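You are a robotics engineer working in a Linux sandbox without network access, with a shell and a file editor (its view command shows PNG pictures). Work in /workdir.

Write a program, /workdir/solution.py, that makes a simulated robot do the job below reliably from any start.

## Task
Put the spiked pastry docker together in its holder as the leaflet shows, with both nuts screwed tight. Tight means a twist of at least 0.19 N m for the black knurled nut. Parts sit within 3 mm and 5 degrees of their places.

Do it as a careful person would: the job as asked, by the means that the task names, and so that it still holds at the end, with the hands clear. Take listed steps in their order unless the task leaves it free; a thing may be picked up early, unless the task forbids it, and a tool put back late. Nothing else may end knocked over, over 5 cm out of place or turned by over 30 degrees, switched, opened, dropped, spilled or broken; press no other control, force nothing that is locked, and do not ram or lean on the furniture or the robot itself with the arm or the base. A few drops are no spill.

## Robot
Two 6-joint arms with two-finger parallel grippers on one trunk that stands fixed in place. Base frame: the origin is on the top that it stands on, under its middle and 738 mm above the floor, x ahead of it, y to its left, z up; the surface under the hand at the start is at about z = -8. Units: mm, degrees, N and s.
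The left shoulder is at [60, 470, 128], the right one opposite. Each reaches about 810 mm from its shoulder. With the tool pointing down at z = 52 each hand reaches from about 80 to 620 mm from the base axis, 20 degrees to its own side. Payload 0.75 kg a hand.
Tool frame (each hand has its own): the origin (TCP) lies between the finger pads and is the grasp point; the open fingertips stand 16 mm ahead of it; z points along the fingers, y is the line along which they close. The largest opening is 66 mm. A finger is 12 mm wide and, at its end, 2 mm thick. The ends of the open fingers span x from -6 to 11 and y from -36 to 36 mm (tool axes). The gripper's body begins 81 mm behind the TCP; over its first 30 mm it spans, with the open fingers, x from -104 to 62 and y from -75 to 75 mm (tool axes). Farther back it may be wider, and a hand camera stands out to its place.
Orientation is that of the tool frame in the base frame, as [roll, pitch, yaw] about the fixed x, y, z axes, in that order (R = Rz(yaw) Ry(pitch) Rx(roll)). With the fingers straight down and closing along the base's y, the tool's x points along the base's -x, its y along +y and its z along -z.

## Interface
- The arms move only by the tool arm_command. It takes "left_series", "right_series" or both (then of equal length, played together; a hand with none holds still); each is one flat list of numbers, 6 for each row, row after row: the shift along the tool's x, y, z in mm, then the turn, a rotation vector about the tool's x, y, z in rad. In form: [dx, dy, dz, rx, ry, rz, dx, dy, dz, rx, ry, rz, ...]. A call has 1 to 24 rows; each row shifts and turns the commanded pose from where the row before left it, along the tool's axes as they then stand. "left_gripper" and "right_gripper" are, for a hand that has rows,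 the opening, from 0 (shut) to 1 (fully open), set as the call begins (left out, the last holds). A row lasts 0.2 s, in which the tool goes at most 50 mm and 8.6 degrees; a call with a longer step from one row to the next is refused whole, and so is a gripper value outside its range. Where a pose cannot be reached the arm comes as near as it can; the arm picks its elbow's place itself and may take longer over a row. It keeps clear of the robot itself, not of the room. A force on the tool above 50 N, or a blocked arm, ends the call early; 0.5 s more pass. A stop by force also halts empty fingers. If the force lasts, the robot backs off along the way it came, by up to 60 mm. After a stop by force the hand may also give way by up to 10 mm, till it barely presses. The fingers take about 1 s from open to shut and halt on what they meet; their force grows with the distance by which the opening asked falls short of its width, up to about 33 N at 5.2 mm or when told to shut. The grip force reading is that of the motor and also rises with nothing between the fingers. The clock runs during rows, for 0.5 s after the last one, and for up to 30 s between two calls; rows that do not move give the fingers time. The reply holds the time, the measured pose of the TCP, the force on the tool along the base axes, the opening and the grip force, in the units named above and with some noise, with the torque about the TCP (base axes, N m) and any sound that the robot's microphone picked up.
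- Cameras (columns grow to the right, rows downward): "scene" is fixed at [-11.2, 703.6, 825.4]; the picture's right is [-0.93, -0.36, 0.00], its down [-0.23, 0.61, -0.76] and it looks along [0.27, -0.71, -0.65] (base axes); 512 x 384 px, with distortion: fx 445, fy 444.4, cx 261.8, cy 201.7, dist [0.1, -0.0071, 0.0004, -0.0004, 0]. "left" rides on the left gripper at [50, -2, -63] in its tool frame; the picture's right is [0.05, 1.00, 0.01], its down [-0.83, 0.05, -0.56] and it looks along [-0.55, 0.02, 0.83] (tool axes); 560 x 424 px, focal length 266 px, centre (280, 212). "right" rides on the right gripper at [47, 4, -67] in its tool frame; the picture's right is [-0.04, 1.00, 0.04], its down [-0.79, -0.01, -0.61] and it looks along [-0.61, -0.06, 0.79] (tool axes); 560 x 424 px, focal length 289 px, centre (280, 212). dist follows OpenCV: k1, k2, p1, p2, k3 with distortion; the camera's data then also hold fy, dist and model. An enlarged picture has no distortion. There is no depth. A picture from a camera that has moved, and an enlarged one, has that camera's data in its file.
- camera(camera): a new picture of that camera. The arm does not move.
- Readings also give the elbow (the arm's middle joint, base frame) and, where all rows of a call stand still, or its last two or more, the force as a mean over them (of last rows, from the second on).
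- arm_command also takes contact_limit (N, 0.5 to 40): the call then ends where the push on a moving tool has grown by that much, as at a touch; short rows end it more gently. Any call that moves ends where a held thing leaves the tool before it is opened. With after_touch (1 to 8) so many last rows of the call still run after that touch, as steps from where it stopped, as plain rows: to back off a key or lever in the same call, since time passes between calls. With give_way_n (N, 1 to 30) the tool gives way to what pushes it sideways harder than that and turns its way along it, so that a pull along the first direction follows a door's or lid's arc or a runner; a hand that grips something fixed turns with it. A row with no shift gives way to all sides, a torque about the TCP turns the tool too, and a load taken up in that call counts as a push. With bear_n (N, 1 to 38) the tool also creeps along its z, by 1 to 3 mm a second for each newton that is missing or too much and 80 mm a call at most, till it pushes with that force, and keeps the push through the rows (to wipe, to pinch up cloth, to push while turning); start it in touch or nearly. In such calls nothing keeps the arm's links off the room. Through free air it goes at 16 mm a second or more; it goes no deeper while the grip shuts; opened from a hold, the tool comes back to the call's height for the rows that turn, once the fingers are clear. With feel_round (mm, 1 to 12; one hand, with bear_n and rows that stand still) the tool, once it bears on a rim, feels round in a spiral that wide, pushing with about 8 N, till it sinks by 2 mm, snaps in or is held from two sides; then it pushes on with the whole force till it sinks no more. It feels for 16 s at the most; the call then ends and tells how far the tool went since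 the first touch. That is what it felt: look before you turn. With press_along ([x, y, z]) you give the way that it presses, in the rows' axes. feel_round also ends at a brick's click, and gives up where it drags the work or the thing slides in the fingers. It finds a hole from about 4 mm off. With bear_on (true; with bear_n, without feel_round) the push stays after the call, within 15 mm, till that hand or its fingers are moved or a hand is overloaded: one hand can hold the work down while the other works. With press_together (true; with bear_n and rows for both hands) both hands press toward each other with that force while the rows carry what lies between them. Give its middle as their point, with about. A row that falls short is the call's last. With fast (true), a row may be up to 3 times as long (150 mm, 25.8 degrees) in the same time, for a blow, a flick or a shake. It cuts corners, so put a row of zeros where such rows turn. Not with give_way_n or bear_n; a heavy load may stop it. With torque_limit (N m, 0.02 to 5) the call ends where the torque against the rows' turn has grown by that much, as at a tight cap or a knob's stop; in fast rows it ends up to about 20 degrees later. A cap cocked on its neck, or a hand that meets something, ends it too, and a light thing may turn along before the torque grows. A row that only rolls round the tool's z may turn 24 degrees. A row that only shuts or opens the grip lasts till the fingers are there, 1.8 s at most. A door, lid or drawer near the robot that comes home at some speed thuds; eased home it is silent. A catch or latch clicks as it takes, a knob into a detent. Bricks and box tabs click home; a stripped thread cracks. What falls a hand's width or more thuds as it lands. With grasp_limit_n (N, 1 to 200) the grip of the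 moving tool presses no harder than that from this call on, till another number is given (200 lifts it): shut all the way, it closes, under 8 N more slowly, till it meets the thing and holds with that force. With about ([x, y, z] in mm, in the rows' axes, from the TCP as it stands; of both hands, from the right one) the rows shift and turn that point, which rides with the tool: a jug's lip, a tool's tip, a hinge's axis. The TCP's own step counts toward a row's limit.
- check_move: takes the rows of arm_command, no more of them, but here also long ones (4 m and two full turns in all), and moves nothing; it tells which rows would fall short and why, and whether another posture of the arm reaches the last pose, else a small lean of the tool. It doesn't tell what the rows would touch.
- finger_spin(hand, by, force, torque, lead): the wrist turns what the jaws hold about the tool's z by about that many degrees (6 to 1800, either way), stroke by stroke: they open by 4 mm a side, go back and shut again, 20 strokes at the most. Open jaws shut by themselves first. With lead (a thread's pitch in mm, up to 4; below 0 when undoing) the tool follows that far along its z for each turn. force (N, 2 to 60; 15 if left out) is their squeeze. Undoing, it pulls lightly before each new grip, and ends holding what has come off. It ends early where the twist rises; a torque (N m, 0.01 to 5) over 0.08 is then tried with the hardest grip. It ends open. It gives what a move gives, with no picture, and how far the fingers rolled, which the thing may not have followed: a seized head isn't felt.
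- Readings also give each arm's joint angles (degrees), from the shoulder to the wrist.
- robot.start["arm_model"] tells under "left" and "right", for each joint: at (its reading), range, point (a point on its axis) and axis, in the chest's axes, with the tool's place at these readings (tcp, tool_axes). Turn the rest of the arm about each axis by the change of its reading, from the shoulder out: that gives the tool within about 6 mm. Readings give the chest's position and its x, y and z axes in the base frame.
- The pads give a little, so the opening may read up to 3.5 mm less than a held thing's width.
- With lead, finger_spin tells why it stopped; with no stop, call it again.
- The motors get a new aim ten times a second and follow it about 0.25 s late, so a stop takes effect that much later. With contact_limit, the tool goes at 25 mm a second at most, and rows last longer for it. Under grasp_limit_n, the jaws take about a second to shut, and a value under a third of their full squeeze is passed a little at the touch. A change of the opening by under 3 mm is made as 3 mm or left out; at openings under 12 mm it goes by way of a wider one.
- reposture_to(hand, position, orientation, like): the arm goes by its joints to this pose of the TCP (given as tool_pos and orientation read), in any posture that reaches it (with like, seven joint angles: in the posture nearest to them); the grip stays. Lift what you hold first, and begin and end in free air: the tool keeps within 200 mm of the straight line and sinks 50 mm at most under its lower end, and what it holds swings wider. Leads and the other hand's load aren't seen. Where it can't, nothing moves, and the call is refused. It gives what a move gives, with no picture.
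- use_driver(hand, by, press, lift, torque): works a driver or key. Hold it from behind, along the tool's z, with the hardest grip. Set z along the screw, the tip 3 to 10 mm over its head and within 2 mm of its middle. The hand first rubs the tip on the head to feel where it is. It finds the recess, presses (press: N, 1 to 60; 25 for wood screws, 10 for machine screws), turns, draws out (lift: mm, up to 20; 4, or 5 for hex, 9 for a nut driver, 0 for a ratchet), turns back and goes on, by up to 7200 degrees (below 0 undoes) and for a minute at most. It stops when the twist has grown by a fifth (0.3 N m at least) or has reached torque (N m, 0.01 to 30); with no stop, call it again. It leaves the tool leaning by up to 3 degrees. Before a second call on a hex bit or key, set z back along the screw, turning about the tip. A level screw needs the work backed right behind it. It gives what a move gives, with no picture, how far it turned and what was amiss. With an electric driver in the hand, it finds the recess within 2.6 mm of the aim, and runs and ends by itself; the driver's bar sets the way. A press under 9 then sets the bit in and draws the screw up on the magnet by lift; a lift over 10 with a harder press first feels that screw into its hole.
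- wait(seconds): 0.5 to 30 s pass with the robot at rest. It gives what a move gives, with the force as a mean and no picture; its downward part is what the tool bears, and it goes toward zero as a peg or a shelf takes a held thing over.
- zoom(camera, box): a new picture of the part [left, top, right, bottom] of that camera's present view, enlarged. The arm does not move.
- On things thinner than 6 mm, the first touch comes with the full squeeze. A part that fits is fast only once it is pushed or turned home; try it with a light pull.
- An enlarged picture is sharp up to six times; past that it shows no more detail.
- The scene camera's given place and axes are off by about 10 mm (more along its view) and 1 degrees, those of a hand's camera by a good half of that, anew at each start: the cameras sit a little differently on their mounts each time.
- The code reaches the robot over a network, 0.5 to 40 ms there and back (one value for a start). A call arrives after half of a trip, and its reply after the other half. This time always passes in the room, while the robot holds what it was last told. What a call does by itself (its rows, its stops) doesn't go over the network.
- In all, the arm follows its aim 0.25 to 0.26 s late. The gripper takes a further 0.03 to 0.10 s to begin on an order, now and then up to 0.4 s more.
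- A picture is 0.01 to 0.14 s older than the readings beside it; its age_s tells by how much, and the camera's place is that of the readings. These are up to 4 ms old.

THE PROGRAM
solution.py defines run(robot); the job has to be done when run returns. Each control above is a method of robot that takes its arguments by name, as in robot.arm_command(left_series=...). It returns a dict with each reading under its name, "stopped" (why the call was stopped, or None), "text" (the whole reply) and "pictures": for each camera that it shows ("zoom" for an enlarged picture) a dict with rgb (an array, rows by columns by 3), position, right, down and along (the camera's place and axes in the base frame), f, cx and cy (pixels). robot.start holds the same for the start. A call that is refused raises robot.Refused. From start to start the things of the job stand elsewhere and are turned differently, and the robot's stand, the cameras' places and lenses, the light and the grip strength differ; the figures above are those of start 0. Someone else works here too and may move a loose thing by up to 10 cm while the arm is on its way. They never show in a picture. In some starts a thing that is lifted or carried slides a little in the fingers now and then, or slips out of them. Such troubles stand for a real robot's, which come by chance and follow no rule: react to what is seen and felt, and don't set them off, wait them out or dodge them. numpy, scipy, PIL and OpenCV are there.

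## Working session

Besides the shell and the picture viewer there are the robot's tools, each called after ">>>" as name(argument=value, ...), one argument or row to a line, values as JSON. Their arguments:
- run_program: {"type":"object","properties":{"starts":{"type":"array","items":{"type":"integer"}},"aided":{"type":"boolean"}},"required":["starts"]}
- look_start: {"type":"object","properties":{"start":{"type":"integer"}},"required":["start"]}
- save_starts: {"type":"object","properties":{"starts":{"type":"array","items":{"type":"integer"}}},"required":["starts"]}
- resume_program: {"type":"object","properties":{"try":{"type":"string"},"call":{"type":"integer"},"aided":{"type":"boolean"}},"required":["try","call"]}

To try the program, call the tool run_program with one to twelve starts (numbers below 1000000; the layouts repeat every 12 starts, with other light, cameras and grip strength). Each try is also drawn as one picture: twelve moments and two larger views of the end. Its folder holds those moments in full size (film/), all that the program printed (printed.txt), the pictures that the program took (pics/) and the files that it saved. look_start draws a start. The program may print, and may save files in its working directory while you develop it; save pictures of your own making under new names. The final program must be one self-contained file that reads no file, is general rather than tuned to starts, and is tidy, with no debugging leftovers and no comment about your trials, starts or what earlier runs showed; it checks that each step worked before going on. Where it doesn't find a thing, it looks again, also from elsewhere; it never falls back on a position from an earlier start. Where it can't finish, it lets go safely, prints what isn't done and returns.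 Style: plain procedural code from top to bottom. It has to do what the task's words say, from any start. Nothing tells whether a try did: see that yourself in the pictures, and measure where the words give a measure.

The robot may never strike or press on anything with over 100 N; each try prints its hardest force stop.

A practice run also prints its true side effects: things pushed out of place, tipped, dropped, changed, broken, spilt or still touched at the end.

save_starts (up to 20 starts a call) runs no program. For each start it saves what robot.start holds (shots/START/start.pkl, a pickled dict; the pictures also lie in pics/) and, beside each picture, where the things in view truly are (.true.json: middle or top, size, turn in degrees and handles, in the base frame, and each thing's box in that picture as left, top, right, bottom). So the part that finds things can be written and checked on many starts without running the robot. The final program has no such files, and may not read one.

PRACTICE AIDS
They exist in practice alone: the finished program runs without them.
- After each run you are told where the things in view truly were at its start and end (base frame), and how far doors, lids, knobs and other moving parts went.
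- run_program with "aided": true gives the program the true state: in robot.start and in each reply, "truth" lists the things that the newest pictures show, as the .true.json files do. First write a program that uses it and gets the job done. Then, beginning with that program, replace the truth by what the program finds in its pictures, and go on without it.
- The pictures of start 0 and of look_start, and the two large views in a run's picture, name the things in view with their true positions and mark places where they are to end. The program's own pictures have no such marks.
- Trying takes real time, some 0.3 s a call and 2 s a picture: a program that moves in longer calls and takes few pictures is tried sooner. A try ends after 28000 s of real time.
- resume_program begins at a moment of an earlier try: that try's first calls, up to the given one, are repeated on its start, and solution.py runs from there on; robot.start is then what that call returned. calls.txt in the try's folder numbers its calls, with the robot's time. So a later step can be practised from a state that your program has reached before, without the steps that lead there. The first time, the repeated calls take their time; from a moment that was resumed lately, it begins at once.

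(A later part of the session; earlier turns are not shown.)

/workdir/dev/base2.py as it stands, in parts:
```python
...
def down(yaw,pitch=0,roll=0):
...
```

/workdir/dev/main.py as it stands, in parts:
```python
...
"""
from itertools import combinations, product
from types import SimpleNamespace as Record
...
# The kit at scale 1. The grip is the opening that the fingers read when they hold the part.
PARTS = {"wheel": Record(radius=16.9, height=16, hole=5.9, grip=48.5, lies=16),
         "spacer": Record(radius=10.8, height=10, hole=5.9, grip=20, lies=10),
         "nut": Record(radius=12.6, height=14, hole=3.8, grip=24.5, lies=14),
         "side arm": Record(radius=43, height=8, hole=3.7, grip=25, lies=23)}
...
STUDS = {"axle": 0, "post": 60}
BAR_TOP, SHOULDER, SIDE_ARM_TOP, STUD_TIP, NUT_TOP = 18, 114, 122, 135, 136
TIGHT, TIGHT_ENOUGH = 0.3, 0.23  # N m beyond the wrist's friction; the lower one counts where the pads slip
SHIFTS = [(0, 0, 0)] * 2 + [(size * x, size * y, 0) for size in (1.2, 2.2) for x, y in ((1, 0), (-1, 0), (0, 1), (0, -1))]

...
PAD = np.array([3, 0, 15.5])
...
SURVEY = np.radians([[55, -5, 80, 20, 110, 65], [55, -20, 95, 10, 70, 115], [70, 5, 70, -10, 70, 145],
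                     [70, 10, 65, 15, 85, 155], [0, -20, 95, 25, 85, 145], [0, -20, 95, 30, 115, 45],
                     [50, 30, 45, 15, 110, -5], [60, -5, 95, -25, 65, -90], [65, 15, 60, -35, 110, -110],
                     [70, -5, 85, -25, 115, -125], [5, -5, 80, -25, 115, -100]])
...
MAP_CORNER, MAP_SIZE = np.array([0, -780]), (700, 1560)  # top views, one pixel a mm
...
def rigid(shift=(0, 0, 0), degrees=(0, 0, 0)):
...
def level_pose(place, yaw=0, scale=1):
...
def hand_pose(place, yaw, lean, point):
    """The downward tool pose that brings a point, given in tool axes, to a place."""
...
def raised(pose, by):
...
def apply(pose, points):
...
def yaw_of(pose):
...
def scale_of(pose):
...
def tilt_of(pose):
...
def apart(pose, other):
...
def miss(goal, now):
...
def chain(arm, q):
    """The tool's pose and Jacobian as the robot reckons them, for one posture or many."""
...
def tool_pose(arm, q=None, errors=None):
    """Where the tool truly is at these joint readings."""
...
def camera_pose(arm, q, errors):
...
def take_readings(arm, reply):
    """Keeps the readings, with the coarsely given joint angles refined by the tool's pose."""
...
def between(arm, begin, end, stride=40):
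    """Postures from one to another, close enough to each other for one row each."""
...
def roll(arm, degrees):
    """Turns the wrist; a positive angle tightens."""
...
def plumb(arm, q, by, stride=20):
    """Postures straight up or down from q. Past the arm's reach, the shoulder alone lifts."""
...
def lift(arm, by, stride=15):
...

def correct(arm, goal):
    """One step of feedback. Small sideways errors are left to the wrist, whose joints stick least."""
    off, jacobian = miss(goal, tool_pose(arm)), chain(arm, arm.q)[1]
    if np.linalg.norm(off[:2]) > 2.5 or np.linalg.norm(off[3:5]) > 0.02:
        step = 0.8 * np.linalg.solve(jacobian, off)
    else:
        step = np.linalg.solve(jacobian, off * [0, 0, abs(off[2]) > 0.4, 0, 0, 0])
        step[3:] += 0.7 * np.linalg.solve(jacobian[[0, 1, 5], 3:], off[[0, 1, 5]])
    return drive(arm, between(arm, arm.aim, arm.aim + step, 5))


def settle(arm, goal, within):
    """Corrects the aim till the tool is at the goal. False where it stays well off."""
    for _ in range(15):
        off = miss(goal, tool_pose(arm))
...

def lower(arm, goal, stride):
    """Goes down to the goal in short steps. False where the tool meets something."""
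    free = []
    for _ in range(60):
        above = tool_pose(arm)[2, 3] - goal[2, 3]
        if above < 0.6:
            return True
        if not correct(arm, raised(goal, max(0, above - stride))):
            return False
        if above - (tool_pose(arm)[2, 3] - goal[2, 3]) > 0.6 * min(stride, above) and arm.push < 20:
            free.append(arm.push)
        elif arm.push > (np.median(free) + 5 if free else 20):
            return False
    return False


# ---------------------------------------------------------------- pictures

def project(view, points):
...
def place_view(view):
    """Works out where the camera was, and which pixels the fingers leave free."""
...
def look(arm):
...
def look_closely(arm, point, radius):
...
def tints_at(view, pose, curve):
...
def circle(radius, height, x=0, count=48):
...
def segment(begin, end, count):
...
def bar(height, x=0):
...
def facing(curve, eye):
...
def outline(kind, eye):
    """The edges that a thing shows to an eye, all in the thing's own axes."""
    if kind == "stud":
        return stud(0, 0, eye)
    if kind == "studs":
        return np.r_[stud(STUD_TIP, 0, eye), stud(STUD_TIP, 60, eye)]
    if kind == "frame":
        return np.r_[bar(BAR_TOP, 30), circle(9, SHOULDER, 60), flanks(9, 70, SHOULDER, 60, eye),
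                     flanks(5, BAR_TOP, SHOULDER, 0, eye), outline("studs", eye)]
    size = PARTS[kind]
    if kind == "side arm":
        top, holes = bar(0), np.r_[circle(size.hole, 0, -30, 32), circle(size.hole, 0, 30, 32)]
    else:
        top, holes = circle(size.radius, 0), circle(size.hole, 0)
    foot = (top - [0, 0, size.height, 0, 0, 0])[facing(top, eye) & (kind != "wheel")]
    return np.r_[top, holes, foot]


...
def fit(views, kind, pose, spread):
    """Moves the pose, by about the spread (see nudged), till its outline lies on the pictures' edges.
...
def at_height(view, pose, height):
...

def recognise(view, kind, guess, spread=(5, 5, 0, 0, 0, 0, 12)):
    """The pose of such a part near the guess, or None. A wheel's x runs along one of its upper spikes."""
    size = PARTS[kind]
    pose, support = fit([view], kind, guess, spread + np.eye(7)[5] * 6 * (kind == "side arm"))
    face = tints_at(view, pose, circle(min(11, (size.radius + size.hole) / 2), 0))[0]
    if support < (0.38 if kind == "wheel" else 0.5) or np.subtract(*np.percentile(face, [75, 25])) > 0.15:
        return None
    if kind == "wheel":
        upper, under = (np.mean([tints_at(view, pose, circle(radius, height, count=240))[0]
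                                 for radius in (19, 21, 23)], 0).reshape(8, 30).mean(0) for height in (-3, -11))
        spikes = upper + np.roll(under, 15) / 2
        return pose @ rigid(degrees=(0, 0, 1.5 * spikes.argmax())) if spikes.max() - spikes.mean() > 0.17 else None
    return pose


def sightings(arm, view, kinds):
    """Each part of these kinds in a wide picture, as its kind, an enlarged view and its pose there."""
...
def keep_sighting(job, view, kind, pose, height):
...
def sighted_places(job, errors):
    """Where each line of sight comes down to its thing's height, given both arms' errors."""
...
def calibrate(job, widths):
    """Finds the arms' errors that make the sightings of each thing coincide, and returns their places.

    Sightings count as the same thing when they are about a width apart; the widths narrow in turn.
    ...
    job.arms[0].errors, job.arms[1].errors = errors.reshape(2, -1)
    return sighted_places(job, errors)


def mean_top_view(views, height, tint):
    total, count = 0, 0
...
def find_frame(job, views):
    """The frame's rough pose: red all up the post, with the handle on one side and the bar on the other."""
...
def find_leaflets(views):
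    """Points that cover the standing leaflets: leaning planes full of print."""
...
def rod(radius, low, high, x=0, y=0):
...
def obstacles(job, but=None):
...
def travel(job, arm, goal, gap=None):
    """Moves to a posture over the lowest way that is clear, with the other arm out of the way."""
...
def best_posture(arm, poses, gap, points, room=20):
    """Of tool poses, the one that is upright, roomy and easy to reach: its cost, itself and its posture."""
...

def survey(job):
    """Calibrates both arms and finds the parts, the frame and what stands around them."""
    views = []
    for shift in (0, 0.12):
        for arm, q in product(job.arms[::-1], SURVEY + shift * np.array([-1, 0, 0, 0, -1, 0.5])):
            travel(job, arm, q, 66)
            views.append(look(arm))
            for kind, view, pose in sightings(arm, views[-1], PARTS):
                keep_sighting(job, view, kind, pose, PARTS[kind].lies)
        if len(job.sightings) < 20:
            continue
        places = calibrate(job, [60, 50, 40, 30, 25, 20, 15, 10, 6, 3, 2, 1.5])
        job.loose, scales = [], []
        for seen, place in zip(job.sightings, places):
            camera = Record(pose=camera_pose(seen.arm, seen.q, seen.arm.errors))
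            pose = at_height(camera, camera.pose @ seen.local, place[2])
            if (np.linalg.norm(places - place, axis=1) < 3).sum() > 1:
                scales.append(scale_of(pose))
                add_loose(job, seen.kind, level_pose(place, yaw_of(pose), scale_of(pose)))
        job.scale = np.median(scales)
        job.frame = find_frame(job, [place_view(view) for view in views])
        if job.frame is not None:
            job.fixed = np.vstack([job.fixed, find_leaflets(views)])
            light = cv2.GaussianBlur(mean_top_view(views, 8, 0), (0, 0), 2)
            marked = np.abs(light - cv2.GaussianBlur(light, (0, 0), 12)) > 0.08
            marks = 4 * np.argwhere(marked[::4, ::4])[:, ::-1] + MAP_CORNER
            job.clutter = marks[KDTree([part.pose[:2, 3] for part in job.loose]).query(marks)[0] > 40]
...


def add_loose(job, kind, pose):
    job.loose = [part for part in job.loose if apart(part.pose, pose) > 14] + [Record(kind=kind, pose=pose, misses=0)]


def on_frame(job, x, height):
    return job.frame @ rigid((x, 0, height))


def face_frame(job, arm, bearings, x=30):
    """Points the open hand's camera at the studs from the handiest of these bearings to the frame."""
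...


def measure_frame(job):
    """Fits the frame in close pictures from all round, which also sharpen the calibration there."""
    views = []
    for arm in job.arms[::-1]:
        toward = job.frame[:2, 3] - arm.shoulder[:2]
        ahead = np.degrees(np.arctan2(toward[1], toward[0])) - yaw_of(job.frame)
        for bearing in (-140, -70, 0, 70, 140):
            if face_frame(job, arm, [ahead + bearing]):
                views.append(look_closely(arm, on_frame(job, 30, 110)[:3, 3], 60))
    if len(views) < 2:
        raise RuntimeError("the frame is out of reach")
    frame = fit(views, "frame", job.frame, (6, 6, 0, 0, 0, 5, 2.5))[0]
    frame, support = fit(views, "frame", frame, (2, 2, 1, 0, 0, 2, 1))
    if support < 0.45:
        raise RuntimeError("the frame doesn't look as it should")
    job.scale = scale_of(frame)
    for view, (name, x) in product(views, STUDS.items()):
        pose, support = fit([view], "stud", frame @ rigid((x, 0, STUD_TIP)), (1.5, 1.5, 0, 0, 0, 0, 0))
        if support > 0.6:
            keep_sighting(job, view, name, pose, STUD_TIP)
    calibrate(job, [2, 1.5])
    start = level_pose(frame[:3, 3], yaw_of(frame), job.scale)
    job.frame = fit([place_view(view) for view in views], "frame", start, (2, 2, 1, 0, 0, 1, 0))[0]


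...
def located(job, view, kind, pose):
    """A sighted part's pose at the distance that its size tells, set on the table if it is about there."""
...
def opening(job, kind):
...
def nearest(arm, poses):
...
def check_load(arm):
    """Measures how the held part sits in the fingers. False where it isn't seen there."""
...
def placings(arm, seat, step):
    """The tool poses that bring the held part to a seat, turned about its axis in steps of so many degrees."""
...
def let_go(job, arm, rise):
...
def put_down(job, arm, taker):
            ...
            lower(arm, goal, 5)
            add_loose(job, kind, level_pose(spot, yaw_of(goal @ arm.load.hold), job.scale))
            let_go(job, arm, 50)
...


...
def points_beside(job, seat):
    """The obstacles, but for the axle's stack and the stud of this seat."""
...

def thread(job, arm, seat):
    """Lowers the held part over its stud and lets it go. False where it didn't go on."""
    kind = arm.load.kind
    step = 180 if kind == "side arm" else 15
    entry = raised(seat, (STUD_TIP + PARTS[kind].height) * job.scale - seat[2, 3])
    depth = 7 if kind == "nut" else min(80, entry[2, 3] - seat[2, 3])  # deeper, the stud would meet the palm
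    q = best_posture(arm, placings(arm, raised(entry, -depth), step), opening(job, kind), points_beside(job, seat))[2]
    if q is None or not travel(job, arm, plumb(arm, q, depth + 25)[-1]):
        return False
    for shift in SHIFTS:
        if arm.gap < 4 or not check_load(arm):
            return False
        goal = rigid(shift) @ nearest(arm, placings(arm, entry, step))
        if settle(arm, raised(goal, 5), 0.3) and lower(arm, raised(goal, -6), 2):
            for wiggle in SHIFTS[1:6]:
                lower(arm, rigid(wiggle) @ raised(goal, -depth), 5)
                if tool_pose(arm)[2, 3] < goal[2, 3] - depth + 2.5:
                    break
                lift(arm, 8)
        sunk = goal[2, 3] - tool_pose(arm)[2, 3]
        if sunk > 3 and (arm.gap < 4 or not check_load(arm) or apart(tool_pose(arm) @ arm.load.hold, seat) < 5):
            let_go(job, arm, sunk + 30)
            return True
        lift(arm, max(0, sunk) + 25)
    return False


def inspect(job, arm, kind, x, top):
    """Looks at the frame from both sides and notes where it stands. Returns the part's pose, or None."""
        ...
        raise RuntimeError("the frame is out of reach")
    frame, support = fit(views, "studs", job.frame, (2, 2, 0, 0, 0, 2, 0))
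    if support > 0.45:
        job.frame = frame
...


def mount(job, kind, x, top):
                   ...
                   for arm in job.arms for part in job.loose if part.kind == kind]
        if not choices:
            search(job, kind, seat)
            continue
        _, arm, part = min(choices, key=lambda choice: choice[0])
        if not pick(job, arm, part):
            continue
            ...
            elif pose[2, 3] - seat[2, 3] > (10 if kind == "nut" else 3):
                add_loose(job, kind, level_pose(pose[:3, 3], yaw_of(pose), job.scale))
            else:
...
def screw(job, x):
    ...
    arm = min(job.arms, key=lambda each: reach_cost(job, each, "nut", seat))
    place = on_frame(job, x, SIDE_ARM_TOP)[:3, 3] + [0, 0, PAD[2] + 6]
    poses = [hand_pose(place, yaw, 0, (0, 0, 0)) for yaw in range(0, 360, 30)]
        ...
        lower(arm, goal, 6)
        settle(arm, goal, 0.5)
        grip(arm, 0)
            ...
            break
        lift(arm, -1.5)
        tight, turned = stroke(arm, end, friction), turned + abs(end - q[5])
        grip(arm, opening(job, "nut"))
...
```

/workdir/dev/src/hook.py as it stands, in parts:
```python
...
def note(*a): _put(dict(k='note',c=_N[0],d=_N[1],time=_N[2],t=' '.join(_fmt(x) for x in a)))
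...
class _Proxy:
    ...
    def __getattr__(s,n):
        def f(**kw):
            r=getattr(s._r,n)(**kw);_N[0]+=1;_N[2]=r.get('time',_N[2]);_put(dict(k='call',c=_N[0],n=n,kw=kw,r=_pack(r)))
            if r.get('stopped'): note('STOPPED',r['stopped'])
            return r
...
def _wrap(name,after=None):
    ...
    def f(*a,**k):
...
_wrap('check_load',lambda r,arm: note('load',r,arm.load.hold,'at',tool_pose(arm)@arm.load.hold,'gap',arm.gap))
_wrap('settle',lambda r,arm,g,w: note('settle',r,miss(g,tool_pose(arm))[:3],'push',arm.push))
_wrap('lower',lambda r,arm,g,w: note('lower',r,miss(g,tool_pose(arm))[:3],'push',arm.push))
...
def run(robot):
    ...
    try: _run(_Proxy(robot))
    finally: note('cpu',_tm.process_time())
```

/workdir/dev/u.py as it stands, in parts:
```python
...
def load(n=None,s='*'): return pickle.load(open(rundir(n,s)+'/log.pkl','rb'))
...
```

```bash
cd /workdir/dev && tail -32 ../runs/014_start6/solution.py; python3 - <<'EOF'
from u import *
for l in [l for l in load(14) if l['k']=='note'][-40:]: print(l['t'][:200])
EOF
```

```text
A=np.array([288.0,-64.8,128])
def roll(h,deg,step=15,**kw):
    n=int(np.ceil(abs(deg)/step))
    r=S['robot'].arm_command(right_series=[0,0,0,0,0,np.radians(deg/n)]*n,**kw);S['r']=r
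    if r['stopped']: S[h][5]=qread(r,h)[5]
    else: S[h][5]+=np.radians(deg)
    st(h,f"roll {r['right_joint angles'][6]} {r['stopped']}",A)
    return r
def run(robot):
  try:
    import pickle
    print('arm_model' in robot.start, list(robot.start['pictures']))
    robot.start['arm_model']={'left': {'at': [0.36, -2.68, 0.0, 82.01, -0.16, 101.97, 0.1], 'range': [[-175.0, 175.0], [-104.0, 70.0], [0.0, 0.0], [2.0, 178.0], [-175.0, 175.0], [-105.0, 126.0], [-175.0, 175.0]], 'point': [[60.0, 470.0, -48.0], [60.0, 470.0, 0.0], [60.0, 470.0, 0.0], [105.5, 469.7, 302.5], [302.0, 468.5, 339.5], [400.3, 467.8, 358.0], [397.9, 468.1, 253.3]], 'axis': [[0.0, 0.0, -1.0], [0.0063, 1.0, 0.0], [0.0, 0.0, 0.0], [0.0063, 1.0, 0.0], [-0.9827, 0.0062, -0.1851], [0.0058, 1.0, 0.0027], [0.0227, -0.0028, 0.9997]], 'slides': [False, False, False, False, False, False, False], 'tcp': [395.8, 468.4, 158.3], 'tool_axes': [[-0.9998, 0.0033, 0.0219], [0.0034, 1.0, 0.0027], [-0.0219, 0.0028, -0.9998]]}, 'right': {'at': [29.34, -12.7, 0.0, 91.17, 0.12, 102.53, 29.32], 'range': [[-175.0, 175.0], [-104.0, 70.0], [0.0, 0.0], [2.0, 178.0], [-175.0, 175.0], [-105.0, 126.0], [-175.0, 175.0]], 'point': [[60.0, -470.0, -48.0], [60.0, -470.0, 0.0], [60.0, -470.0, 0.0], [53.1, -473.9, 305.8], [224.0, -377.8, 345.8], [309.4, -329.8, 365.8], [307.7, -330.5, 261.0]], 'axis': [[0.0, 0.0, 1.0], [-0.49, 0.8717, 0.0], [0.0, 0.0, 0.0], [-0.49, 0.8717, 0.0], [0.8541, 0.4801, 0.1999], [-0.4904, 0.8715, 0.0021], [-0.0162, -0.0067, -0.9998]], 'slides': [False, False, False, False, False, False, False], 'tcp': [306.2, -331.2, 166.0], 'tool_axes': [[-0.9999, 0.0, 0.0154], [-0.0001, 1.0, -0.0067], [-0.0154, -0.0067, -0.9999]]}}
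    init(robot);S['right']=np.array([1.0513203236974829, 0.36154841852510594, 1.3933735392560604, 0.05823385284682555, 1.3243245867574343, 2.38206105591014]);robot.start['pictures'].update(robot.camera(camera='scene')['pictures']); h='right';st(h,'0',A)
    line(h,fk(h,S[h])[0]+[0,0,8],hold=0);st(h,'0',A)
    tight=False
    for k in range(5):
        roll(h,-165-np.degrees(S[h][5]),22)
        play(h,[S[h]]*4,right_gripper=0);st(h,'shut',A)
        while np.degrees(S[h][5])<110 and not tight:
            r=roll(h,20,10)
            if abs(r['right_torque'][2])>.2: tight=True
            if int(np.degrees(S[h][5])+166)%60<20: scene(A)
        if tight: break
        play(h,[S[h]]*3,right_gripper=.55);st(h,'open',A)
    scene(A)
    for k in range(15):
        r=roll(h,3)
        if k%2: scene(A)
    r=robot.wait(seconds=1);S['r']=r;st(h,'wait',A)
    play(h,[S[h]]*3,right_gripper=.55);st(h,'open',A);line(h,fk(h,S[h])[0]+[0,0,90]);scene(A)
  finally: save()
roll 33.9 None [0.03 0.29 8.67] cmd [ 0.13  2.19 11.17] F [-1.1, -4.3, 0.3] T [0.36, -0.1, 0.04] gap 24.5 31.0 {}
roll 53.8 None [0.13 0.17 8.64] cmd [ 0.11  2.17 11.14] F [-0.9, -1.9, -1.1] T [0.27, -0.17, 0.12] gap 24.5 31.2 {}
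roll 74.0 None [0.02 0.44 8.6 ] cmd [ 0.08  2.16 11.11] F [-1.3, -3.9, 0.4] T [0.49, -0.22, 0.06] gap 24.5 31.3 {}
   truth [('de arm', [286.0, -94.0, 112.0], 0, 85.0), ('ed nut', [288.0, -65.0, 123.0], 0, 163.0)]
roll 94.4 None [0.11 0.33 8.56] cmd [ 0.05  2.15 11.07] F [1.7, 1.1, -0.1] T [0.15, -0.02, 0.07] gap 24.5 30.8 {}
roll 114.0 None [0.11 0.43 8.53] cmd [ 0.03  2.15 11.04] F [1.0, 0.9, 0.3] T [0.13, -0.09, 0.12] gap 24.5 30.6 {}
open [0.42 0.23 8.54] cmd [ 0.03  2.15 11.04] F [1.0, 0.6, -0.6] T [0.03, 0.04, 0.09] gap 36.5 0.0 {}
roll -164.8 None [-0.27  0.11  8.47] cmd [-0.02  2.23 10.99] F [-0.1, 0.9, -0.3] T [0.01, -0.02, -0.03] gap 36.5 0.0 {}
shut [-0.06 -0.06  8.5 ] cmd [-0.02  2.23 10.99] F [0.5, -0.1, 0.0] T [0.12, 0.01, -0.1] gap 24.0 31.2 {}
roll -145.9 None [-0.17  0.25  8.48] cmd [-0.01  2.25 11.  ] F [-0.1, 0.4, -0.3] T [0.04, 0.13, 0.12] gap 24.0 31.3 {}
roll -126.0 None [-0.25  0.14  8.52] cmd [ 0.01  2.28 11.03] F [1.3, 1.8, -0.3] T [0.05, 0.02, 0.07] gap 24.0 30.4 {}
roll -106.0 None [-0.27  0.55  8.53] cmd [ 0.04  2.29 11.06] F [-0.7, 1.0, -0.3] T [0.03, 0.09, 0.09] gap 24.0 30.9 {}
   truth [('de arm', [287.0, -94.0, 111.0], 0, 84.0), ('ed nut', [290.0, -65.0, 122.0], 0, 63.0)]
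roll -86.3 None [-0.18  0.96  8.64] cmd [ 0.07  2.3  11.1 ] F [2.0, 2.9, -0.8] T [0.07, 0.01, 0.23] gap 24.0 31.2 {}
   truth [('de arm', [287.0, -94.0, 111.0], 0, 84.0), ('ed nut', [290.0, -65.0, 122.0], 0, 44.0)]
roll -83.1 None [-0.15  0.76  8.66] cmd [ 0.07  2.3  11.1 ] F [1.1, 0.7, 0.2] T [0.17, 0.14, 0.31] gap 24.0 30.8 {}
roll -80.3 None [0.05 0.25 8.81] cmd [ 0.08  2.3  11.11] F [2.7, 2.3, -0.1] T [-0.03, 0.03, 0.32] gap 24.0 31.0 {}
   truth [('de arm', [287.0, -95.0, 111.0], 0, 84.0), ('ed nut', [290.0, -66.0, 122.0], 0, 38.0)]
roll -77.4 None [0.05 0.35 8.69] cmd [ 0.08  2.3  11.11] F [2.9, 5.2, 1.4] T [-0.29, 0.16, 0.38] gap 24.0 30.5 {}
roll -74.5 None [-0.07  0.55  8.5 ] cmd [ 0.09  2.3  11.12] F [3.1, 6.8, 4.0] T [-0.37, 0.2, 0.42] gap 24.0 31.4 {}
   truth [('de arm', [287.0, -95.0, 111.0], 0, 84.0), ('ed nut', [290.0, -65.0, 122.0], 0, 32.0)]
roll -71.6 None [-0.07  0.57  8.52] cmd [ 0.09  2.3  11.12] F [-0.3, -1.4, 0.1] T [0.09, 0.11, 0.44] gap 24.0 30.9 {}
roll -68.8 None [-0.07  0.56  8.52] cmd [ 0.09  2.3  11.13] F [2.4, 2.6, 0.4] T [-0.16, 0.11, 0.5] gap 24.0 30.9 {}
   truth [('de arm', [287.0, -95.0, 111.0], 0, 84.0), ('ed nut', [289.0, -65.0, 122.0], 0, 26.0)]
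roll -65.8 None [-0.08  0.56  8.52] cmd [ 0.1   2.3  11.13] F [-0.9, -2.8, 0.6] T [0.1, -0.05, 0.52] gap 24.0 31.1 {}
roll -63.0 None [-0.06  0.56  8.53] cmd [ 0.1   2.3  11.14] F [-0.8, -1.9, 0.4] T [0.07, -0.03, 0.52] gap 24.0 31.3 {}
   truth [('de arm', [286.0, -95.0, 111.0], 0, 84.0), ('ed nut', [289.0, -65.0, 122.0], 0, 20.0)]
roll -60.1 None [-0.07  0.57  8.53] cmd [ 0.11  2.3  11.14] F [1.5, 0.8, -0.2] T [-0.03, 0.03, 0.61] gap 24.0 30.5 {}
roll -56.8 None [0.02 0.65 8.53] cmd [ 0.11  2.3  11.15] F [1.3, 1.6, 0.0] T [-0.05, 0.06, 0.64] gap 24.0 30.9 {}
   truth [('de arm', [286.0, -95.0, 111.0], 0, 84.0), ('ed nut', [289.0, -65.0, 122.0], 0, 14.0)]
roll -54.4 None [0.03 0.58 8.55] cmd [ 0.11  2.29 11.15] F [1.6, 0.5, 0.0] T [0.03, -0.04, 0.67] gap 24.0 31.4 {}
roll -51.2 None [0.03 0.66 8.55] cmd [ 0.12  2.29 11.16] F [2.5, 1.3, 0.3] T [-0.02, 0.09, 0.72] gap 24.1 31.3 {}
   truth [('de arm', [286.0, -95.0, 111.0], 0, 84.0), ('ed nut', [289.0, -65.0, 122.0], 0, 9.0)]
roll -48.3 None [0.12 0.76 8.53] cmd [ 0.12  2.29 11.16] F [2.5, 1.5, -0.3] T [-0.02, 0.05, 0.75] gap 24.1 30.9 {}
roll -45.3 None [0.22 0.97 8.64] cmd [ 0.12  2.29 11.16] F [2.6, 2.4, 1.0] T [-0.07, -0.02, 0.66] gap 24.2 31.1 {}
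   truth [('de arm', [286.0, -95.0, 111.0], 0, 84.0), ('ed nut', [290.0, -65.0, 122.0], 0, 6.0)]
roll -42.1 None [0.33 0.97 8.65] cmd [ 0.13  2.29 11.17] F [1.7, 1.2, -1.0] T [-0.06, 0.03, 0.67] gap 24.4 31.0 {}
wait [0.33 0.98 8.65] cmd [ 0.13  2.29 11.17] F [1.0, 1.7, 0.4] T [-0.08, -0.07, 0.41] gap 24.4 31.3 {}
open [-0.62 -1.21  8.54] cmd [ 0.13  2.29 11.17] F [-2.4, -3.4, -1.9] T [0.09, -0.01, 0.04] gap 36.4 0.0 {}
   truth [('de arm', [287.0, -94.0, 111.0], 0, 84.0), ('ed nut', [290.0, -65.0, 121.0], 0, 5.0)]
```

```bash
cd /workdir/dev && cat > ed.py <<'EOF'
import re
class Ed:
    def __init__(s,f='main.py'): s.f=f;s.t=open(f).read()
    def rep(s,a,b):
        assert s.t.count(a)==1,(s.t.count(a),a);s.t=s.t.replace(a,b)
    def fn(s,name,new):
        m=re.search(r'^def %s\(.*?(?=^\n\n|\Z)'%name,s.t,re.S|re.M);assert m,name
        s.t=s.t[:m.start()]+new.lstrip('\n')+s.t[m.end()+(0 if new else 2):]
    def save(s): compile(s.t,s.f,'exec');open(s.f,'w').write(s.t)
EOF
python3 - <<'EOF'
from ed import Ed
e=Ed()
e.rep("radius=16.9","radius=16.8")
e.rep("TIGHT, TIGHT_ENOUGH = 0.3, 0.23","TIGHT, TIGHT_ENOUGH = 0.33, 0.23")
e.fn('drive','''
def resynchronise(arm):
    """Makes the robot's commanded pose the measured one again."""
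    pose = chain(arm, arm.q)[0]
    angles = Rotation.from_matrix(pose[:3, :3]).as_euler("xyz", degrees=True)
    with suppress(arm.robot.Refused):
        take_readings(arm, arm.robot.reposture_to(hand=arm.name, position=pose[:3, 3].tolist(), orientation=angles.tolist(),
                                                  like=np.insert(np.degrees(arm.q), 2, 0).tolist()))


def drive(arm, path, gap=None):
    """Commands one posture a row. False where the robot ended the move early."""
    options = {} if gap is None else {arm.name + "_gripper": float(min(1, gap / 66))}
    for first in range(0, len(path), 24):
        stretch = np.array([arm.aim, *path[first:first + 24]])
        poses = chain(arm, stretch)[0]
        steps = np.linalg.inv(poses[:-1]) @ poses[1:]
        rows = np.c_[steps[:, :3, 3], Rotation.from_matrix(steps[:, :3, :3]).as_rotvec()]
        options[arm.name + "_series"] = rows.round(7).ravel().tolist()
        reply = arm.robot.arm_command(**options)
        take_readings(arm, reply)
        astray = "out of reach" in reply["text"] or np.abs(stretch[-1] - arm.q).max() > 0.12
        if astray and not reply["stopped"]:
            resynchronise(arm)
        if astray or reply["stopped"]:
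            arm.aim = arm.q
            return False
        arm.aim = stretch[-1]
    return True
''')
e.rep("from itertools","from contextlib import suppress\nfrom itertools")
e.fn('correct','''
def correct(arm, goal):
    """One step of feedback. Small sideways errors are left to the wrist, whose joints stick least."""
    off, jacobian = miss(goal, tool_pose(arm)), chain(arm, arm.q)[1]
    strain = jacobian[:2] @ (arm.aim - arm.q)
    if np.linalg.norm(strain) > 9 and strain @ off[:2] > 0:  # something holds the tool sideways
        off[:2] = 0
    if np.linalg.norm(off[:2]) > 2.5 or np.linalg.norm(off[3:5]) > 0.02:
        step = 0.8 * np.linalg.solve(jacobian, off)
    else:
        step = np.linalg.solve(jacobian, off * [0, 0, 1, 0, 0, 0])
        step[3:] += 0.7 * np.linalg.solve(jacobian[[0, 1, 5], 3:], off[[0, 1, 5]])
    return drive(arm, between(arm, arm.aim, arm.aim + step, 6))
''')
e.fn('settle','''
def settle(arm, goal, within, slack=2.5):
    """Corrects the aim till the tool is at the goal, with some slack in height. False where it stays well off."""
    for _ in range(12):
        off = miss(goal, tool_pose(arm))
        if np.linalg.norm(off[:2]) < within and abs(off[2]) < slack and np.linalg.norm(off[3:]) < 0.02:
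            return True
        if not correct(arm, raised(goal, -off[2] * (abs(off[2]) < slack))) or arm.push > 25:
            return False
    return apart(goal, tool_pose(arm)) < 2
''')
e.fn('lower','''
def lower(arm, goal, stride):
    """Goes down to the goal in short steps. Where the tool meets something, it eases off and returns False."""
    free, eased = [], arm.aim
    for _ in range(60):
        above = tool_pose(arm)[2, 3] - goal[2, 3]
        if above < 0.7:
            return True
        step = min(stride, 0.6 + 0.7 * above)
        if not correct(arm, raised(goal, above - step)):
            return False
        if above - (tool_pose(arm)[2, 3] - goal[2, 3]) > 0.6 * step and arm.push < 20:
            free, eased = free + [arm.push], arm.aim
        elif arm.push > (np.median(free) + 5 if free else 15):
            break
    drive(arm, between(arm, arm.aim, eased))
    return False
''')
e.fn('stud','''
def stud(x, eye):
    rim = circle(3, -1, x, 24)
    return np.r_[circle(2.15, 0, x, 24), rim[~facing(rim, eye)], flanks(3, -12, -1, x, eye)]


def upright(name, eye):
    """The axle or the post, from its stud's tip down."""
    radius, shoulder = 5 if name == "axle" else 9, SHOULDER - STUD_TIP - 0.7
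    return np.r_[stud(0, eye), circle(radius, shoulder, count=4 * radius), flanks(radius, -65, shoulder, 0, eye)]
''')
e.rep('''    if kind == "stud":
        return stud(0, 0, eye)
    if kind == "studs":
        return np.r_[stud(STUD_TIP, 0, eye), stud(STUD_TIP, 60, eye)]
    if kind == "frame":
        return np.r_[bar(BAR_TOP, 30), circle(9, SHOULDER, 60), flanks(9, 70, SHOULDER, 60, eye),
                     flanks(5, BAR_TOP, SHOULDER, 0, eye), outline("studs", eye)]
''','''    if kind in STUDS:
        return upright(kind, eye)
    tips = {name: np.array([x, 0, STUD_TIP, 0, 0, 0]) for name, x in STUDS.items()}
    if kind == "studs":
        return np.vstack([stud(eye - tip[:3]) + tip for tip in tips.values()])
    if kind == "frame":
        return np.vstack([bar(BAR_TOP, 30)] + [upright(name, eye - tip[:3]) + tip for name, tip in tips.items()])
''')
e.fn('stud','''
def stud(eye):
    rim = circle(3, -1, count=24)
    return np.r_[circle(2.15, 0, count=24), rim[~facing(rim, eye)], flanks(3, -12, -1, eye)]
''')
e.rep("np.r_[stud(0, eye), circle(radius, shoulder, count=4 * radius), flanks(radius, -65, shoulder, 0, eye)]","np.r_[stud(eye), circle(radius, shoulder, count=4 * radius), flanks(radius, -65, shoulder, eye)]")
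e.fn('flanks','''
def flanks(radius, low, high, eye):
    """The two lines along which the eye sees past an upright rod."""
    toward = np.arctan2(eye[1], eye[0])
    spread = np.arccos(min(1, radius / np.hypot(eye[1], eye[0])))
    feet = [(radius * np.cos(angle), radius * np.sin(angle)) for angle in (toward - spread, toward + spread)]
    return np.vstack([segment((*foot, low), (*foot, high), 16) for foot in feet])
''')
e.fn('recognise','''
def recognise(view, kind, guess):
    """The pose of such a part near the guess, or None. A wheel's x runs along one of its upper spikes."""
    size = PARTS[kind]
    pose, support = fit([view], kind, guess, (5, 5, 0, 0, 0, 6 * (kind == "side arm"), 12))
    face = tints_at(view, pose, circle(min(11, (size.radius + size.hole) / 2), 0))[0]
    plain = np.subtract(*np.percentile(face, [75, 25])) < 0.15
    if support < (0.75 if not plain else 0.38 if kind == "wheel" else 0.5):
        return None
    if kind == "wheel":
        upper, under = (np.mean([tints_at(view, pose, circle(radius, height, count=240))[0]
                                 for radius in (19, 21, 23)], 0).reshape(8, 30).mean(0) for height in (-3, -11))
        spikes = upper + np.roll(under, 15) / 2
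        return pose @ rigid(degrees=(0, 0, 1.5 * spikes.argmax())) if spikes.max() - spikes.mean() > 0.17 else None
    return pose
''')
e.rep('''    """Finds the arms' errors that make the sightings of each thing coincide, and returns their places.
''','''    """Finds the arms' errors that make the sightings of each thing coincide, and returns the sighted poses.
''')
e.rep('''    return sighted_places(job, errors)


def mean''','''    poses = []
    for seen in job.sightings:
        camera = Record(pose=camera_pose(seen.arm, seen.q, seen.arm.errors))
        poses.append(at_height(camera, camera.pose @ seen.local, seen.height * job.scale))
    job.scale = np.median([scale_of(pose) for pose in poses])
    return poses


def mean''')
e.fn('survey','''
def survey(job):
    """Calibrates both arms and finds the parts, the frame and what stands around them."""
    views = []
    for shift in (0, 0.12):
        for arm, q in product(job.arms[::-1], SURVEY + shift * np.array([-1, 0, 0, 0, -1, 0.5])):
            travel(job, arm, q, 66)
            views.append(look(arm))
            for kind, view, pose in sightings(arm, views[-1], PARTS):
                keep_sighting(job, view, kind, pose, PARTS[kind].lies)
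        if len(job.sightings) < 20:
            continue
        poses, job.loose = calibrate(job, [60, 50, 40, 30, 25, 20, 15, 10, 6, 3, 2, 1.5]), []
        for seen, pose in zip(job.sightings, poses):
            if sum(apart(pose, other) < 3 for other in poses) > 1:
                add_loose(job, seen.kind, pose)
        job.frame = find_frame(job, [place_view(view) for view in views])
        if job.frame is not None and job.loose:
            job.fixed = np.vstack([job.fixed, find_leaflets(views)])
            light = cv2.GaussianBlur(mean_top_view(views, 8, 0), (0, 0), 2)
            marked = np.abs(light - cv2.GaussianBlur(light, (0, 0), 12)) > 0.08
            marks = 4 * np.argwhere(marked[::4, ::4])[:, ::-1] + MAP_CORNER
            job.clutter = marks[KDTree([part.pose[:2, 3] for part in job.loose]).query(marks)[0] > 40]
            return
    raise RuntimeError("the docker's frame and parts weren't found")
''')
e.fn('add_loose','''
def add_loose(job, kind, pose):
    part = Record(kind=kind, pose=level_pose(pose[:3, 3], yaw_of(pose), job.scale), misses=0)
    job.loose = [other for other in job.loose if apart(other.pose, pose) > 14] + [part]
''')
e.fn('face_frame','''
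def face(job, arm, place, yaws, point):
    """Brings a place to a point before the open hand, looking toward the handiest of the yaws."""
    poses = [hand_pose(place, yaw, lean, point) for yaw in yaws for lean in (0, 15, -15)]
    q = best_posture(arm, poses, 66, obstacles(job))[2]
    return q is not None and travel(job, arm, q, 66)


def face_frame(job, arm, bearings, x=30):
    return face(job, arm, on_frame(job, x, STUD_TIP)[:3, 3], yaw_of(job.frame) + np.array(bearings), (-25, 0, 50))


def sight_from_close_by(job):
    """Sharpens the calibration at the height at which the hands will take the parts."""
    for arm, (number, part) in product(job.arms, enumerate(job.loose)):
        if face(job, arm, part.pose[:3, 3], 137 * number + np.array([-30, 0, 30]), (0, 0, 60)):
            view = look_closely(arm, part.pose[:3, 3], PARTS[part.kind].radius + 18)
            pose = recognise(view, part.kind, part.pose)
            if pose is not None:
                keep_sighting(job, view, part.kind, pose, PARTS[part.kind].lies)
    calibrate(job, [4, 3, 2, 1.5])
''')
e.fn('measure_frame','''
def measure_frame(job):
    """Fits the frame in close pictures from all round, which also sharpen the calibration there."""
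    views = []
    for arm in job.arms[::-1]:
        toward = job.frame[:2, 3] - arm.shoulder[:2]
        ahead = np.degrees(np.arctan2(toward[1], toward[0])) - yaw_of(job.frame)
        for bearing in (-140, -70, 0, 70, 140):
            if face_frame(job, arm, [ahead + bearing]):
                views.append(look_closely(arm, on_frame(job, 30, 110)[:3, 3], 60))
    if len(views) < 2:
        raise RuntimeError("the frame is out of reach")
    frame = level_pose(job.frame[:3, 3], yaw_of(job.frame), job.scale)
    frame = fit(views, "frame", frame, (6, 6, 0, 0, 0, 5, 0))[0]
    frame, support = fit(views, "frame", frame, (1.5, 1.5, 1, 0.5, 0.5, 1.5, 0))
    if support < 0.45:
        raise RuntimeError("the frame doesn't look as it should")
    for view, (name, x) in product(views, STUDS.items()):
        pose, support = fit([view], name, frame @ rigid((x, 0, STUD_TIP)), (1.5, 1.5, 0, 0, 0, 0, 0))
        if support > 0.6:
            keep_sighting(job, view, name, pose, STUD_TIP)
    calibrate(job, [2, 1.5])
    job.frame = fit([place_view(view) for view in views], "frame", frame, (1.5, 1.5, 1, 0.5, 0.5, 1, 0))[0]
''')
e.rep('''    return job.frame @ rigid((x, 0, height))''','''    return level_pose(apply(job.frame, np.array([x, 0, height])), yaw_of(job.frame), job.scale)''')
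e.fn('search','''
def scan(job, arm, kind):
    """Notes the loose parts of a kind in the camera's view. True where one of them is new."""
    known = len(job.loose)
    for _, view, pose in sightings(arm, look(arm), [kind]):
        pose = located(job, view, kind, pose)
        if 0 < pose[2, 3] < 60 and apart(pose, job.frame) > 15:
            add_loose(job, kind, pose)
    return len(job.loose) > known


def search(job, kind, near):
    """Looks for one more loose part of a kind, first around a pose and then over the whole table."""
    for arm, yaw in product(job.arms, (0, 120, 240)):
        if face(job, arm, near[:3, 3] * [1, 1, 0], (yaw - 40, yaw, yaw + 40), (-80, 0, 210)) and scan(job, arm, kind):
            return True
    return any(travel(job, arm, q, 66) and scan(job, arm, kind) for arm, q in product(job.arms, SURVEY))
''')
e.fn('thread','''
def thread(job, arm, seat):
    """Lowers the held part over its stud and lets it go. False where it didn't go on."""
    kind = arm.load.kind
    step = 180 if kind == "side arm" else 15
    entry = raised(seat, (STUD_TIP + PARTS[kind].height) * job.scale - seat[2, 3])
    depth = 7 if kind == "nut" else min(80, entry[2, 3] - seat[2, 3])  # deeper, the stud would meet the palm
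    for shift in SHIFTS:
        q = best_posture(arm, placings(arm, raised(entry, -depth), step), opening(job, kind), points_beside(job, seat))[2]
        if q is None or not travel(job, arm, plumb(arm, q, depth + 25)[-1]) or arm.gap < 4 or not check_load(arm):
            return False
        goal = rigid(shift) @ nearest(arm, placings(arm, entry, step))
        if lower(arm, raised(goal, 4), 8) and settle(arm, raised(goal, 4), 0.35) and lower(arm, raised(goal, -6), 2):
            for wiggle in SHIFTS[1:6]:
                lower(arm, rigid(wiggle) @ raised(goal, -depth), 5)
                if tool_pose(arm)[2, 3] < goal[2, 3] - depth + 3:
                    break
                lift(arm, 10)
        sunk = goal[2, 3] - tool_pose(arm)[2, 3]
        if arm.gap > 4:
            check_load(arm)
        held = tool_pose(arm) @ arm.load.hold
        if arm.gap < 4 or held[2, 3] < entry[2, 3] - 3 and apart(held, seat) < 5 and tilt_of(held) < 9:
            let_go(job, arm, max(0, sunk) + 30)
            return True
        lift(arm, max(0, sunk) + 25)
    return False
''')
e.rep("for size in (1.2, 2.2) for x, y in ((1, 0), (-1, 0), (0, 1), (0, -1))]","XX]")
e.rep("SHIFTS = [(0, 0, 0)] * 2 + [(size * x, size * y, 0) XX]","SHIFTS = [(0, 0, 0), (0, 0, 0), (1.3, 0, 0), (-1.3, 0, 0), (0, 1.3, 0), (0, -1.3, 0)]  # for one attempt after another")
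e.rep('''fit(views, "studs", job.frame, (2, 2, 0, 0, 0, 2, 0))
    if support > 0.45:''','''fit(views, "frame" if top < SHOULDER else "studs", job.frame, (2, 2, 0, 0, 0, 2, 0))
    if support > 0.4:''')
e.rep('''        if not choices:
            search(job, kind, seat)
            continue
''','''        if not choices:
            if search(job, kind, seat):
                continue
            break
''')
e.rep("add_loose(job, kind, level_pose(pose[:3, 3], yaw_of(pose), job.scale))","add_loose(job, kind, pose)")
e.rep("add_loose(job, kind, level_pose(spot, yaw_of(goal @ arm.load.hold), job.scale))","add_loose(job, kind, goal @ arm.load.hold)")
e.rep("[0, 0, PAD[2] + 6]","[0, 0, PAD[2] + 6.5]")
e.rep("settle(arm, goal, 0.5)","settle(arm, goal, 0.6, 1.3)")
e.rep('''        lift(arm, -1.5)
''','')
e.save()
h=Ed('src/hook.py')
h.rep("_wrap('settle',lambda r,arm,g,w:","_wrap('settle',lambda r,arm,g,*w:")
h.rep("        def f(**kw):\n","        def f(**kw):\n            if _N[0]>1700: raise KeyboardInterrupt\n")
h.rep("    finally: note('cpu'","    except KeyboardInterrupt: print('call limit')\n    finally: note('cpu'")
h.save()
EOF
cat main.py src/hook.py > ../solution.py
```

```text
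(no output)
```

>>> run_program(
  starts=[6,7,4],
  aided=true,
)

```text
start 6: the program ran to its end; ended at 999 s after 1119 calls; force stops 0; side effects: none; picture: runs/021_start6/film.png
truly, at the start (base frame, mm): spiked wheel middle [209.0, 166.0, 3.0], turned 17.0 degrees; blue spacer middle [410.0, -50.0, 0.0], turned -122.0 degrees; spiked wheel middle [151.0, -157.0, 3.0], turned -12.0 degrees; blue spacer middle [334.0, 31.0, 0.0], turned 174.0 degrees; spiked wheel middle [335.0, 122.0, 3.0], turned -54.0 degrees; blue spacer middle [134.0, 24.0, 0.0], turned -147.0 degrees; spiked wheel middle [220.0, -309.0, 3.0], turned 18.0 degrees; side arm middle [220.0, -399.0, 14.0], turned 25.0 degrees; black knurled nut middle [343.0, -263.0, 2.0], turned 113.0 degrees; black knurled nut middle [378.0, -147.0, 2.0], turned 10.0 degrees; chestnut paste roll middle [449.0, 455.0, 16.0], turned -96.0 degrees; clear barrel middle [342.0, 395.0, 20.0], turned -75.0 degrees; red seal ring middle [359.0, 483.0, -2.0]; paste board middle [449.0, 455.0, -3.0], turned -96.0 degrees; piston middle [480.0, 382.0, 35.0], turned -65.0 degrees; docker frame middle [282.0, -149.0, 66.0], turned -95.0 degrees
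truly, at the end (base frame, mm): spiked wheel middle [290.0, -65.0, 71.0], turned -119.0 degrees; spiked wheel middle [290.0, -65.0, 20.0], turned 78.0 degrees; spiked wheel middle [290.0, -65.0, 97.0], turned -44.0 degrees; spiked wheel middle [290.0, -65.0, 46.0], turned -150.0 degrees; side arm middle [286.0, -94.0, 111.0], turned 84.0 degrees; black knurled nut middle [289.0, -65.0, 121.0], turned 145.0 degrees; black knurled nut middle [284.0, -124.0, 121.0], turned 156.0 degrees; catch cup middle [235.0, 523.0, 5.0], turned -76.0 degrees; perforated die middle [247.0, 428.0, 9.0], turned -115.0 degrees; clear barrel middle [342.0, 395.0, 20.0], turned -75.0 degrees; red seal ring middle [359.0, 483.0, -2.0]; short rest middle [220.0, -399.0, 2.0], turned -65.0 degrees; chestnut paste roll middle [449.0, 455.0, 16.0], turned -96.0 degrees; press base middle [404.0, 648.0, 79.0], turned -76.0 degrees; paste board middle [449.0, 455.0, -3.0], turned -96.0 degrees; guide bush middle [214.0, 327.0, 4.0], turned -118.0 degrees
The docker is put together and both nuts are tight.

start 7: the program ran to its end; ended at 1150 s after 1251 calls; force stops 0; side effects: none; picture: runs/021_start7/film.png
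truly, at the start (base frame, mm): spiked wheel middle [261.0, 249.0, 0.0], turned -5.0 degrees; blue spacer middle [201.0, -237.0, -4.0], turned 139.0 degrees; spiked wheel middle [122.0, -75.0, 0.0], turned 159.0 degrees; blue spacer middle [379.0, 186.0, -4.0], turned 44.0 degrees; spiked wheel middle [412.0, 50.0, 0.0], turned -112.0 degrees; blue spacer middle [150.0, -191.0, -4.0], turned -113.0 degrees; spiked wheel middle [281.0, -417.0, 0.0], turned 85.0 degrees; side arm middle [205.0, -139.0, 9.0], turned -110.0 degrees; black knurled nut middle [391.0, -66.0, -1.0], turned 20.0 degrees; black knurled nut middle [298.0, -256.0, -1.0], turned -122.0 degrees; docker frame middle [294.0, -64.0, 66.0], turned -92.0 degrees; short rest middle [195.0, -138.0, -2.0], turned -63.0 degrees; docker leaflet middle [563.0, -116.0, 120.0], turned -89.0 degrees; round knob middle [425.0, 354.0, 4.0], turned -84.0 degrees; brass thumb nut middle [331.0, 365.0, -2.0], turned -116.0 degrees
truly, at the end (base frame, mm): spiked wheel middle [298.0, 26.0, 18.0], turned -59.0 degrees; blue spacer middle [299.0, 26.0, 58.0], turned -28.0 degrees; spiked wheel middle [298.0, 26.0, 45.0], turned -131.0 degrees; blue spacer middle [299.0, 25.0, 32.0], turned 69.0 degrees; spiked wheel middle [299.0, 26.0, 99.0], turned -101.0 degrees; blue spacer middle [299.0, 26.0, 85.0], turned 140.0 degrees; spiked wheel middle [299.0, 26.0, 72.0], turned 94.0 degrees; side arm middle [296.0, -5.0, 113.0], turned -93.0 degrees; black knurled nut middle [295.0, -36.0, 125.0], turned 172.0 degrees; black knurled nut middle [298.0, 26.0, 125.0], turned -72.0 degrees; clear barrel middle [331.0, 513.0, 14.0], turned -50.0 degrees; perforated die middle [204.0, 486.0, 5.0], turned -95.0 degrees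; brass thumb nut middle [296.0, 435.0, -2.0], turned -51.0 degrees; catch cup middle [191.0, 568.0, 1.0], turned -69.0 degrees; red seal ring middle [361.0, 586.0, -6.0]; piston middle [455.0, 475.0, 35.0], turned -116.0 degrees
The docker is put together and both nuts are tight.

start 4: the program ran to its end; ended at 1118 s after 1276 calls; force stops 0; side effects: none; picture: runs/021_start4/film.png
truly, at the start (base frame, mm): spiked wheel middle [245.0, 44.0, 1.0], turned 34.0 degrees; blue spacer middle [129.0, 39.0, -2.0], turned 115.0 degrees; spiked wheel middle [235.0, -49.0, 1.0], turned 72.0 degrees; blue spacer middle [527.0, -222.0, -2.0], turned -28.0 degrees; spiked wheel middle [193.0, -245.0, 1.0], turned 66.0 degrees; blue spacer middle [163.0, -175.0, -2.0], turned -151.0 degrees; spiked wheel middle [377.0, 129.0, 1.0], turned -108.0 degrees; side arm middle [192.0, -339.0, 12.0], turned 164.0 degrees; black knurled nut middle [404.0, -49.0, 0.0], turned 81.0 degrees; black knurled nut middle [108.0, 85.0, 0.0], turned 37.0 degrees; docker frame middle [310.0, -112.0, 63.0], turned -87.0 degrees; docker leaflet middle [566.0, 11.0, 117.0], turned -88.0 degrees; short rest middle [191.0, -332.0, 1.0], turned -111.0 degrees; brass thumb nut middle [369.0, 341.0, 0.0], turned -137.0 degrees; brass thumb nut middle [277.0, 341.0, 0.0], turned -102.0 degrees; round knob middle [433.0, 351.0, 5.0], turned -82.0 degrees
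truly, at the end (base frame, mm): spiked wheel middle [306.0, -28.0, 44.0], turned -141.0 degrees; blue spacer middle [307.0, -28.0, 56.0], turned -76.0 degrees; spiked wheel middle [307.0, -28.0, 69.0], turned 25.0 degrees; spiked wheel middle [306.0, -28.0, 19.0], turned -138.0 degrees; spiked wheel middle [307.0, -28.0, 94.0], turned -126.0 degrees; side arm middle [308.0, -58.0, 107.0], turned 92.0 degrees; black knurled nut middle [309.0, -86.0, 118.0], turned -19.0 degrees; black knurled nut middle [306.0, -28.0, 118.0], turned -138.0 degrees; clear barrel middle [312.0, 458.0, 17.0], turned -99.0 degrees; red seal ring middle [259.0, 521.0, -3.0]; perforated die middle [242.0, 426.0, 9.0], turned -72.0 degrees; chestnut paste roll middle [394.0, 564.0, 13.0], turned -96.0 degrees; piston middle [402.0, 479.0, 34.0], turned -112.0 degrees; paste board middle [394.0, 564.0, -5.0], turned -96.0 degrees; catch cup middle [166.0, 588.0, 4.0], turned -36.0 degrees; brass thumb nut middle [277.0, 341.0, 0.0], turned -102.0 degrees
The docker is put together and both nuts are tight.
```

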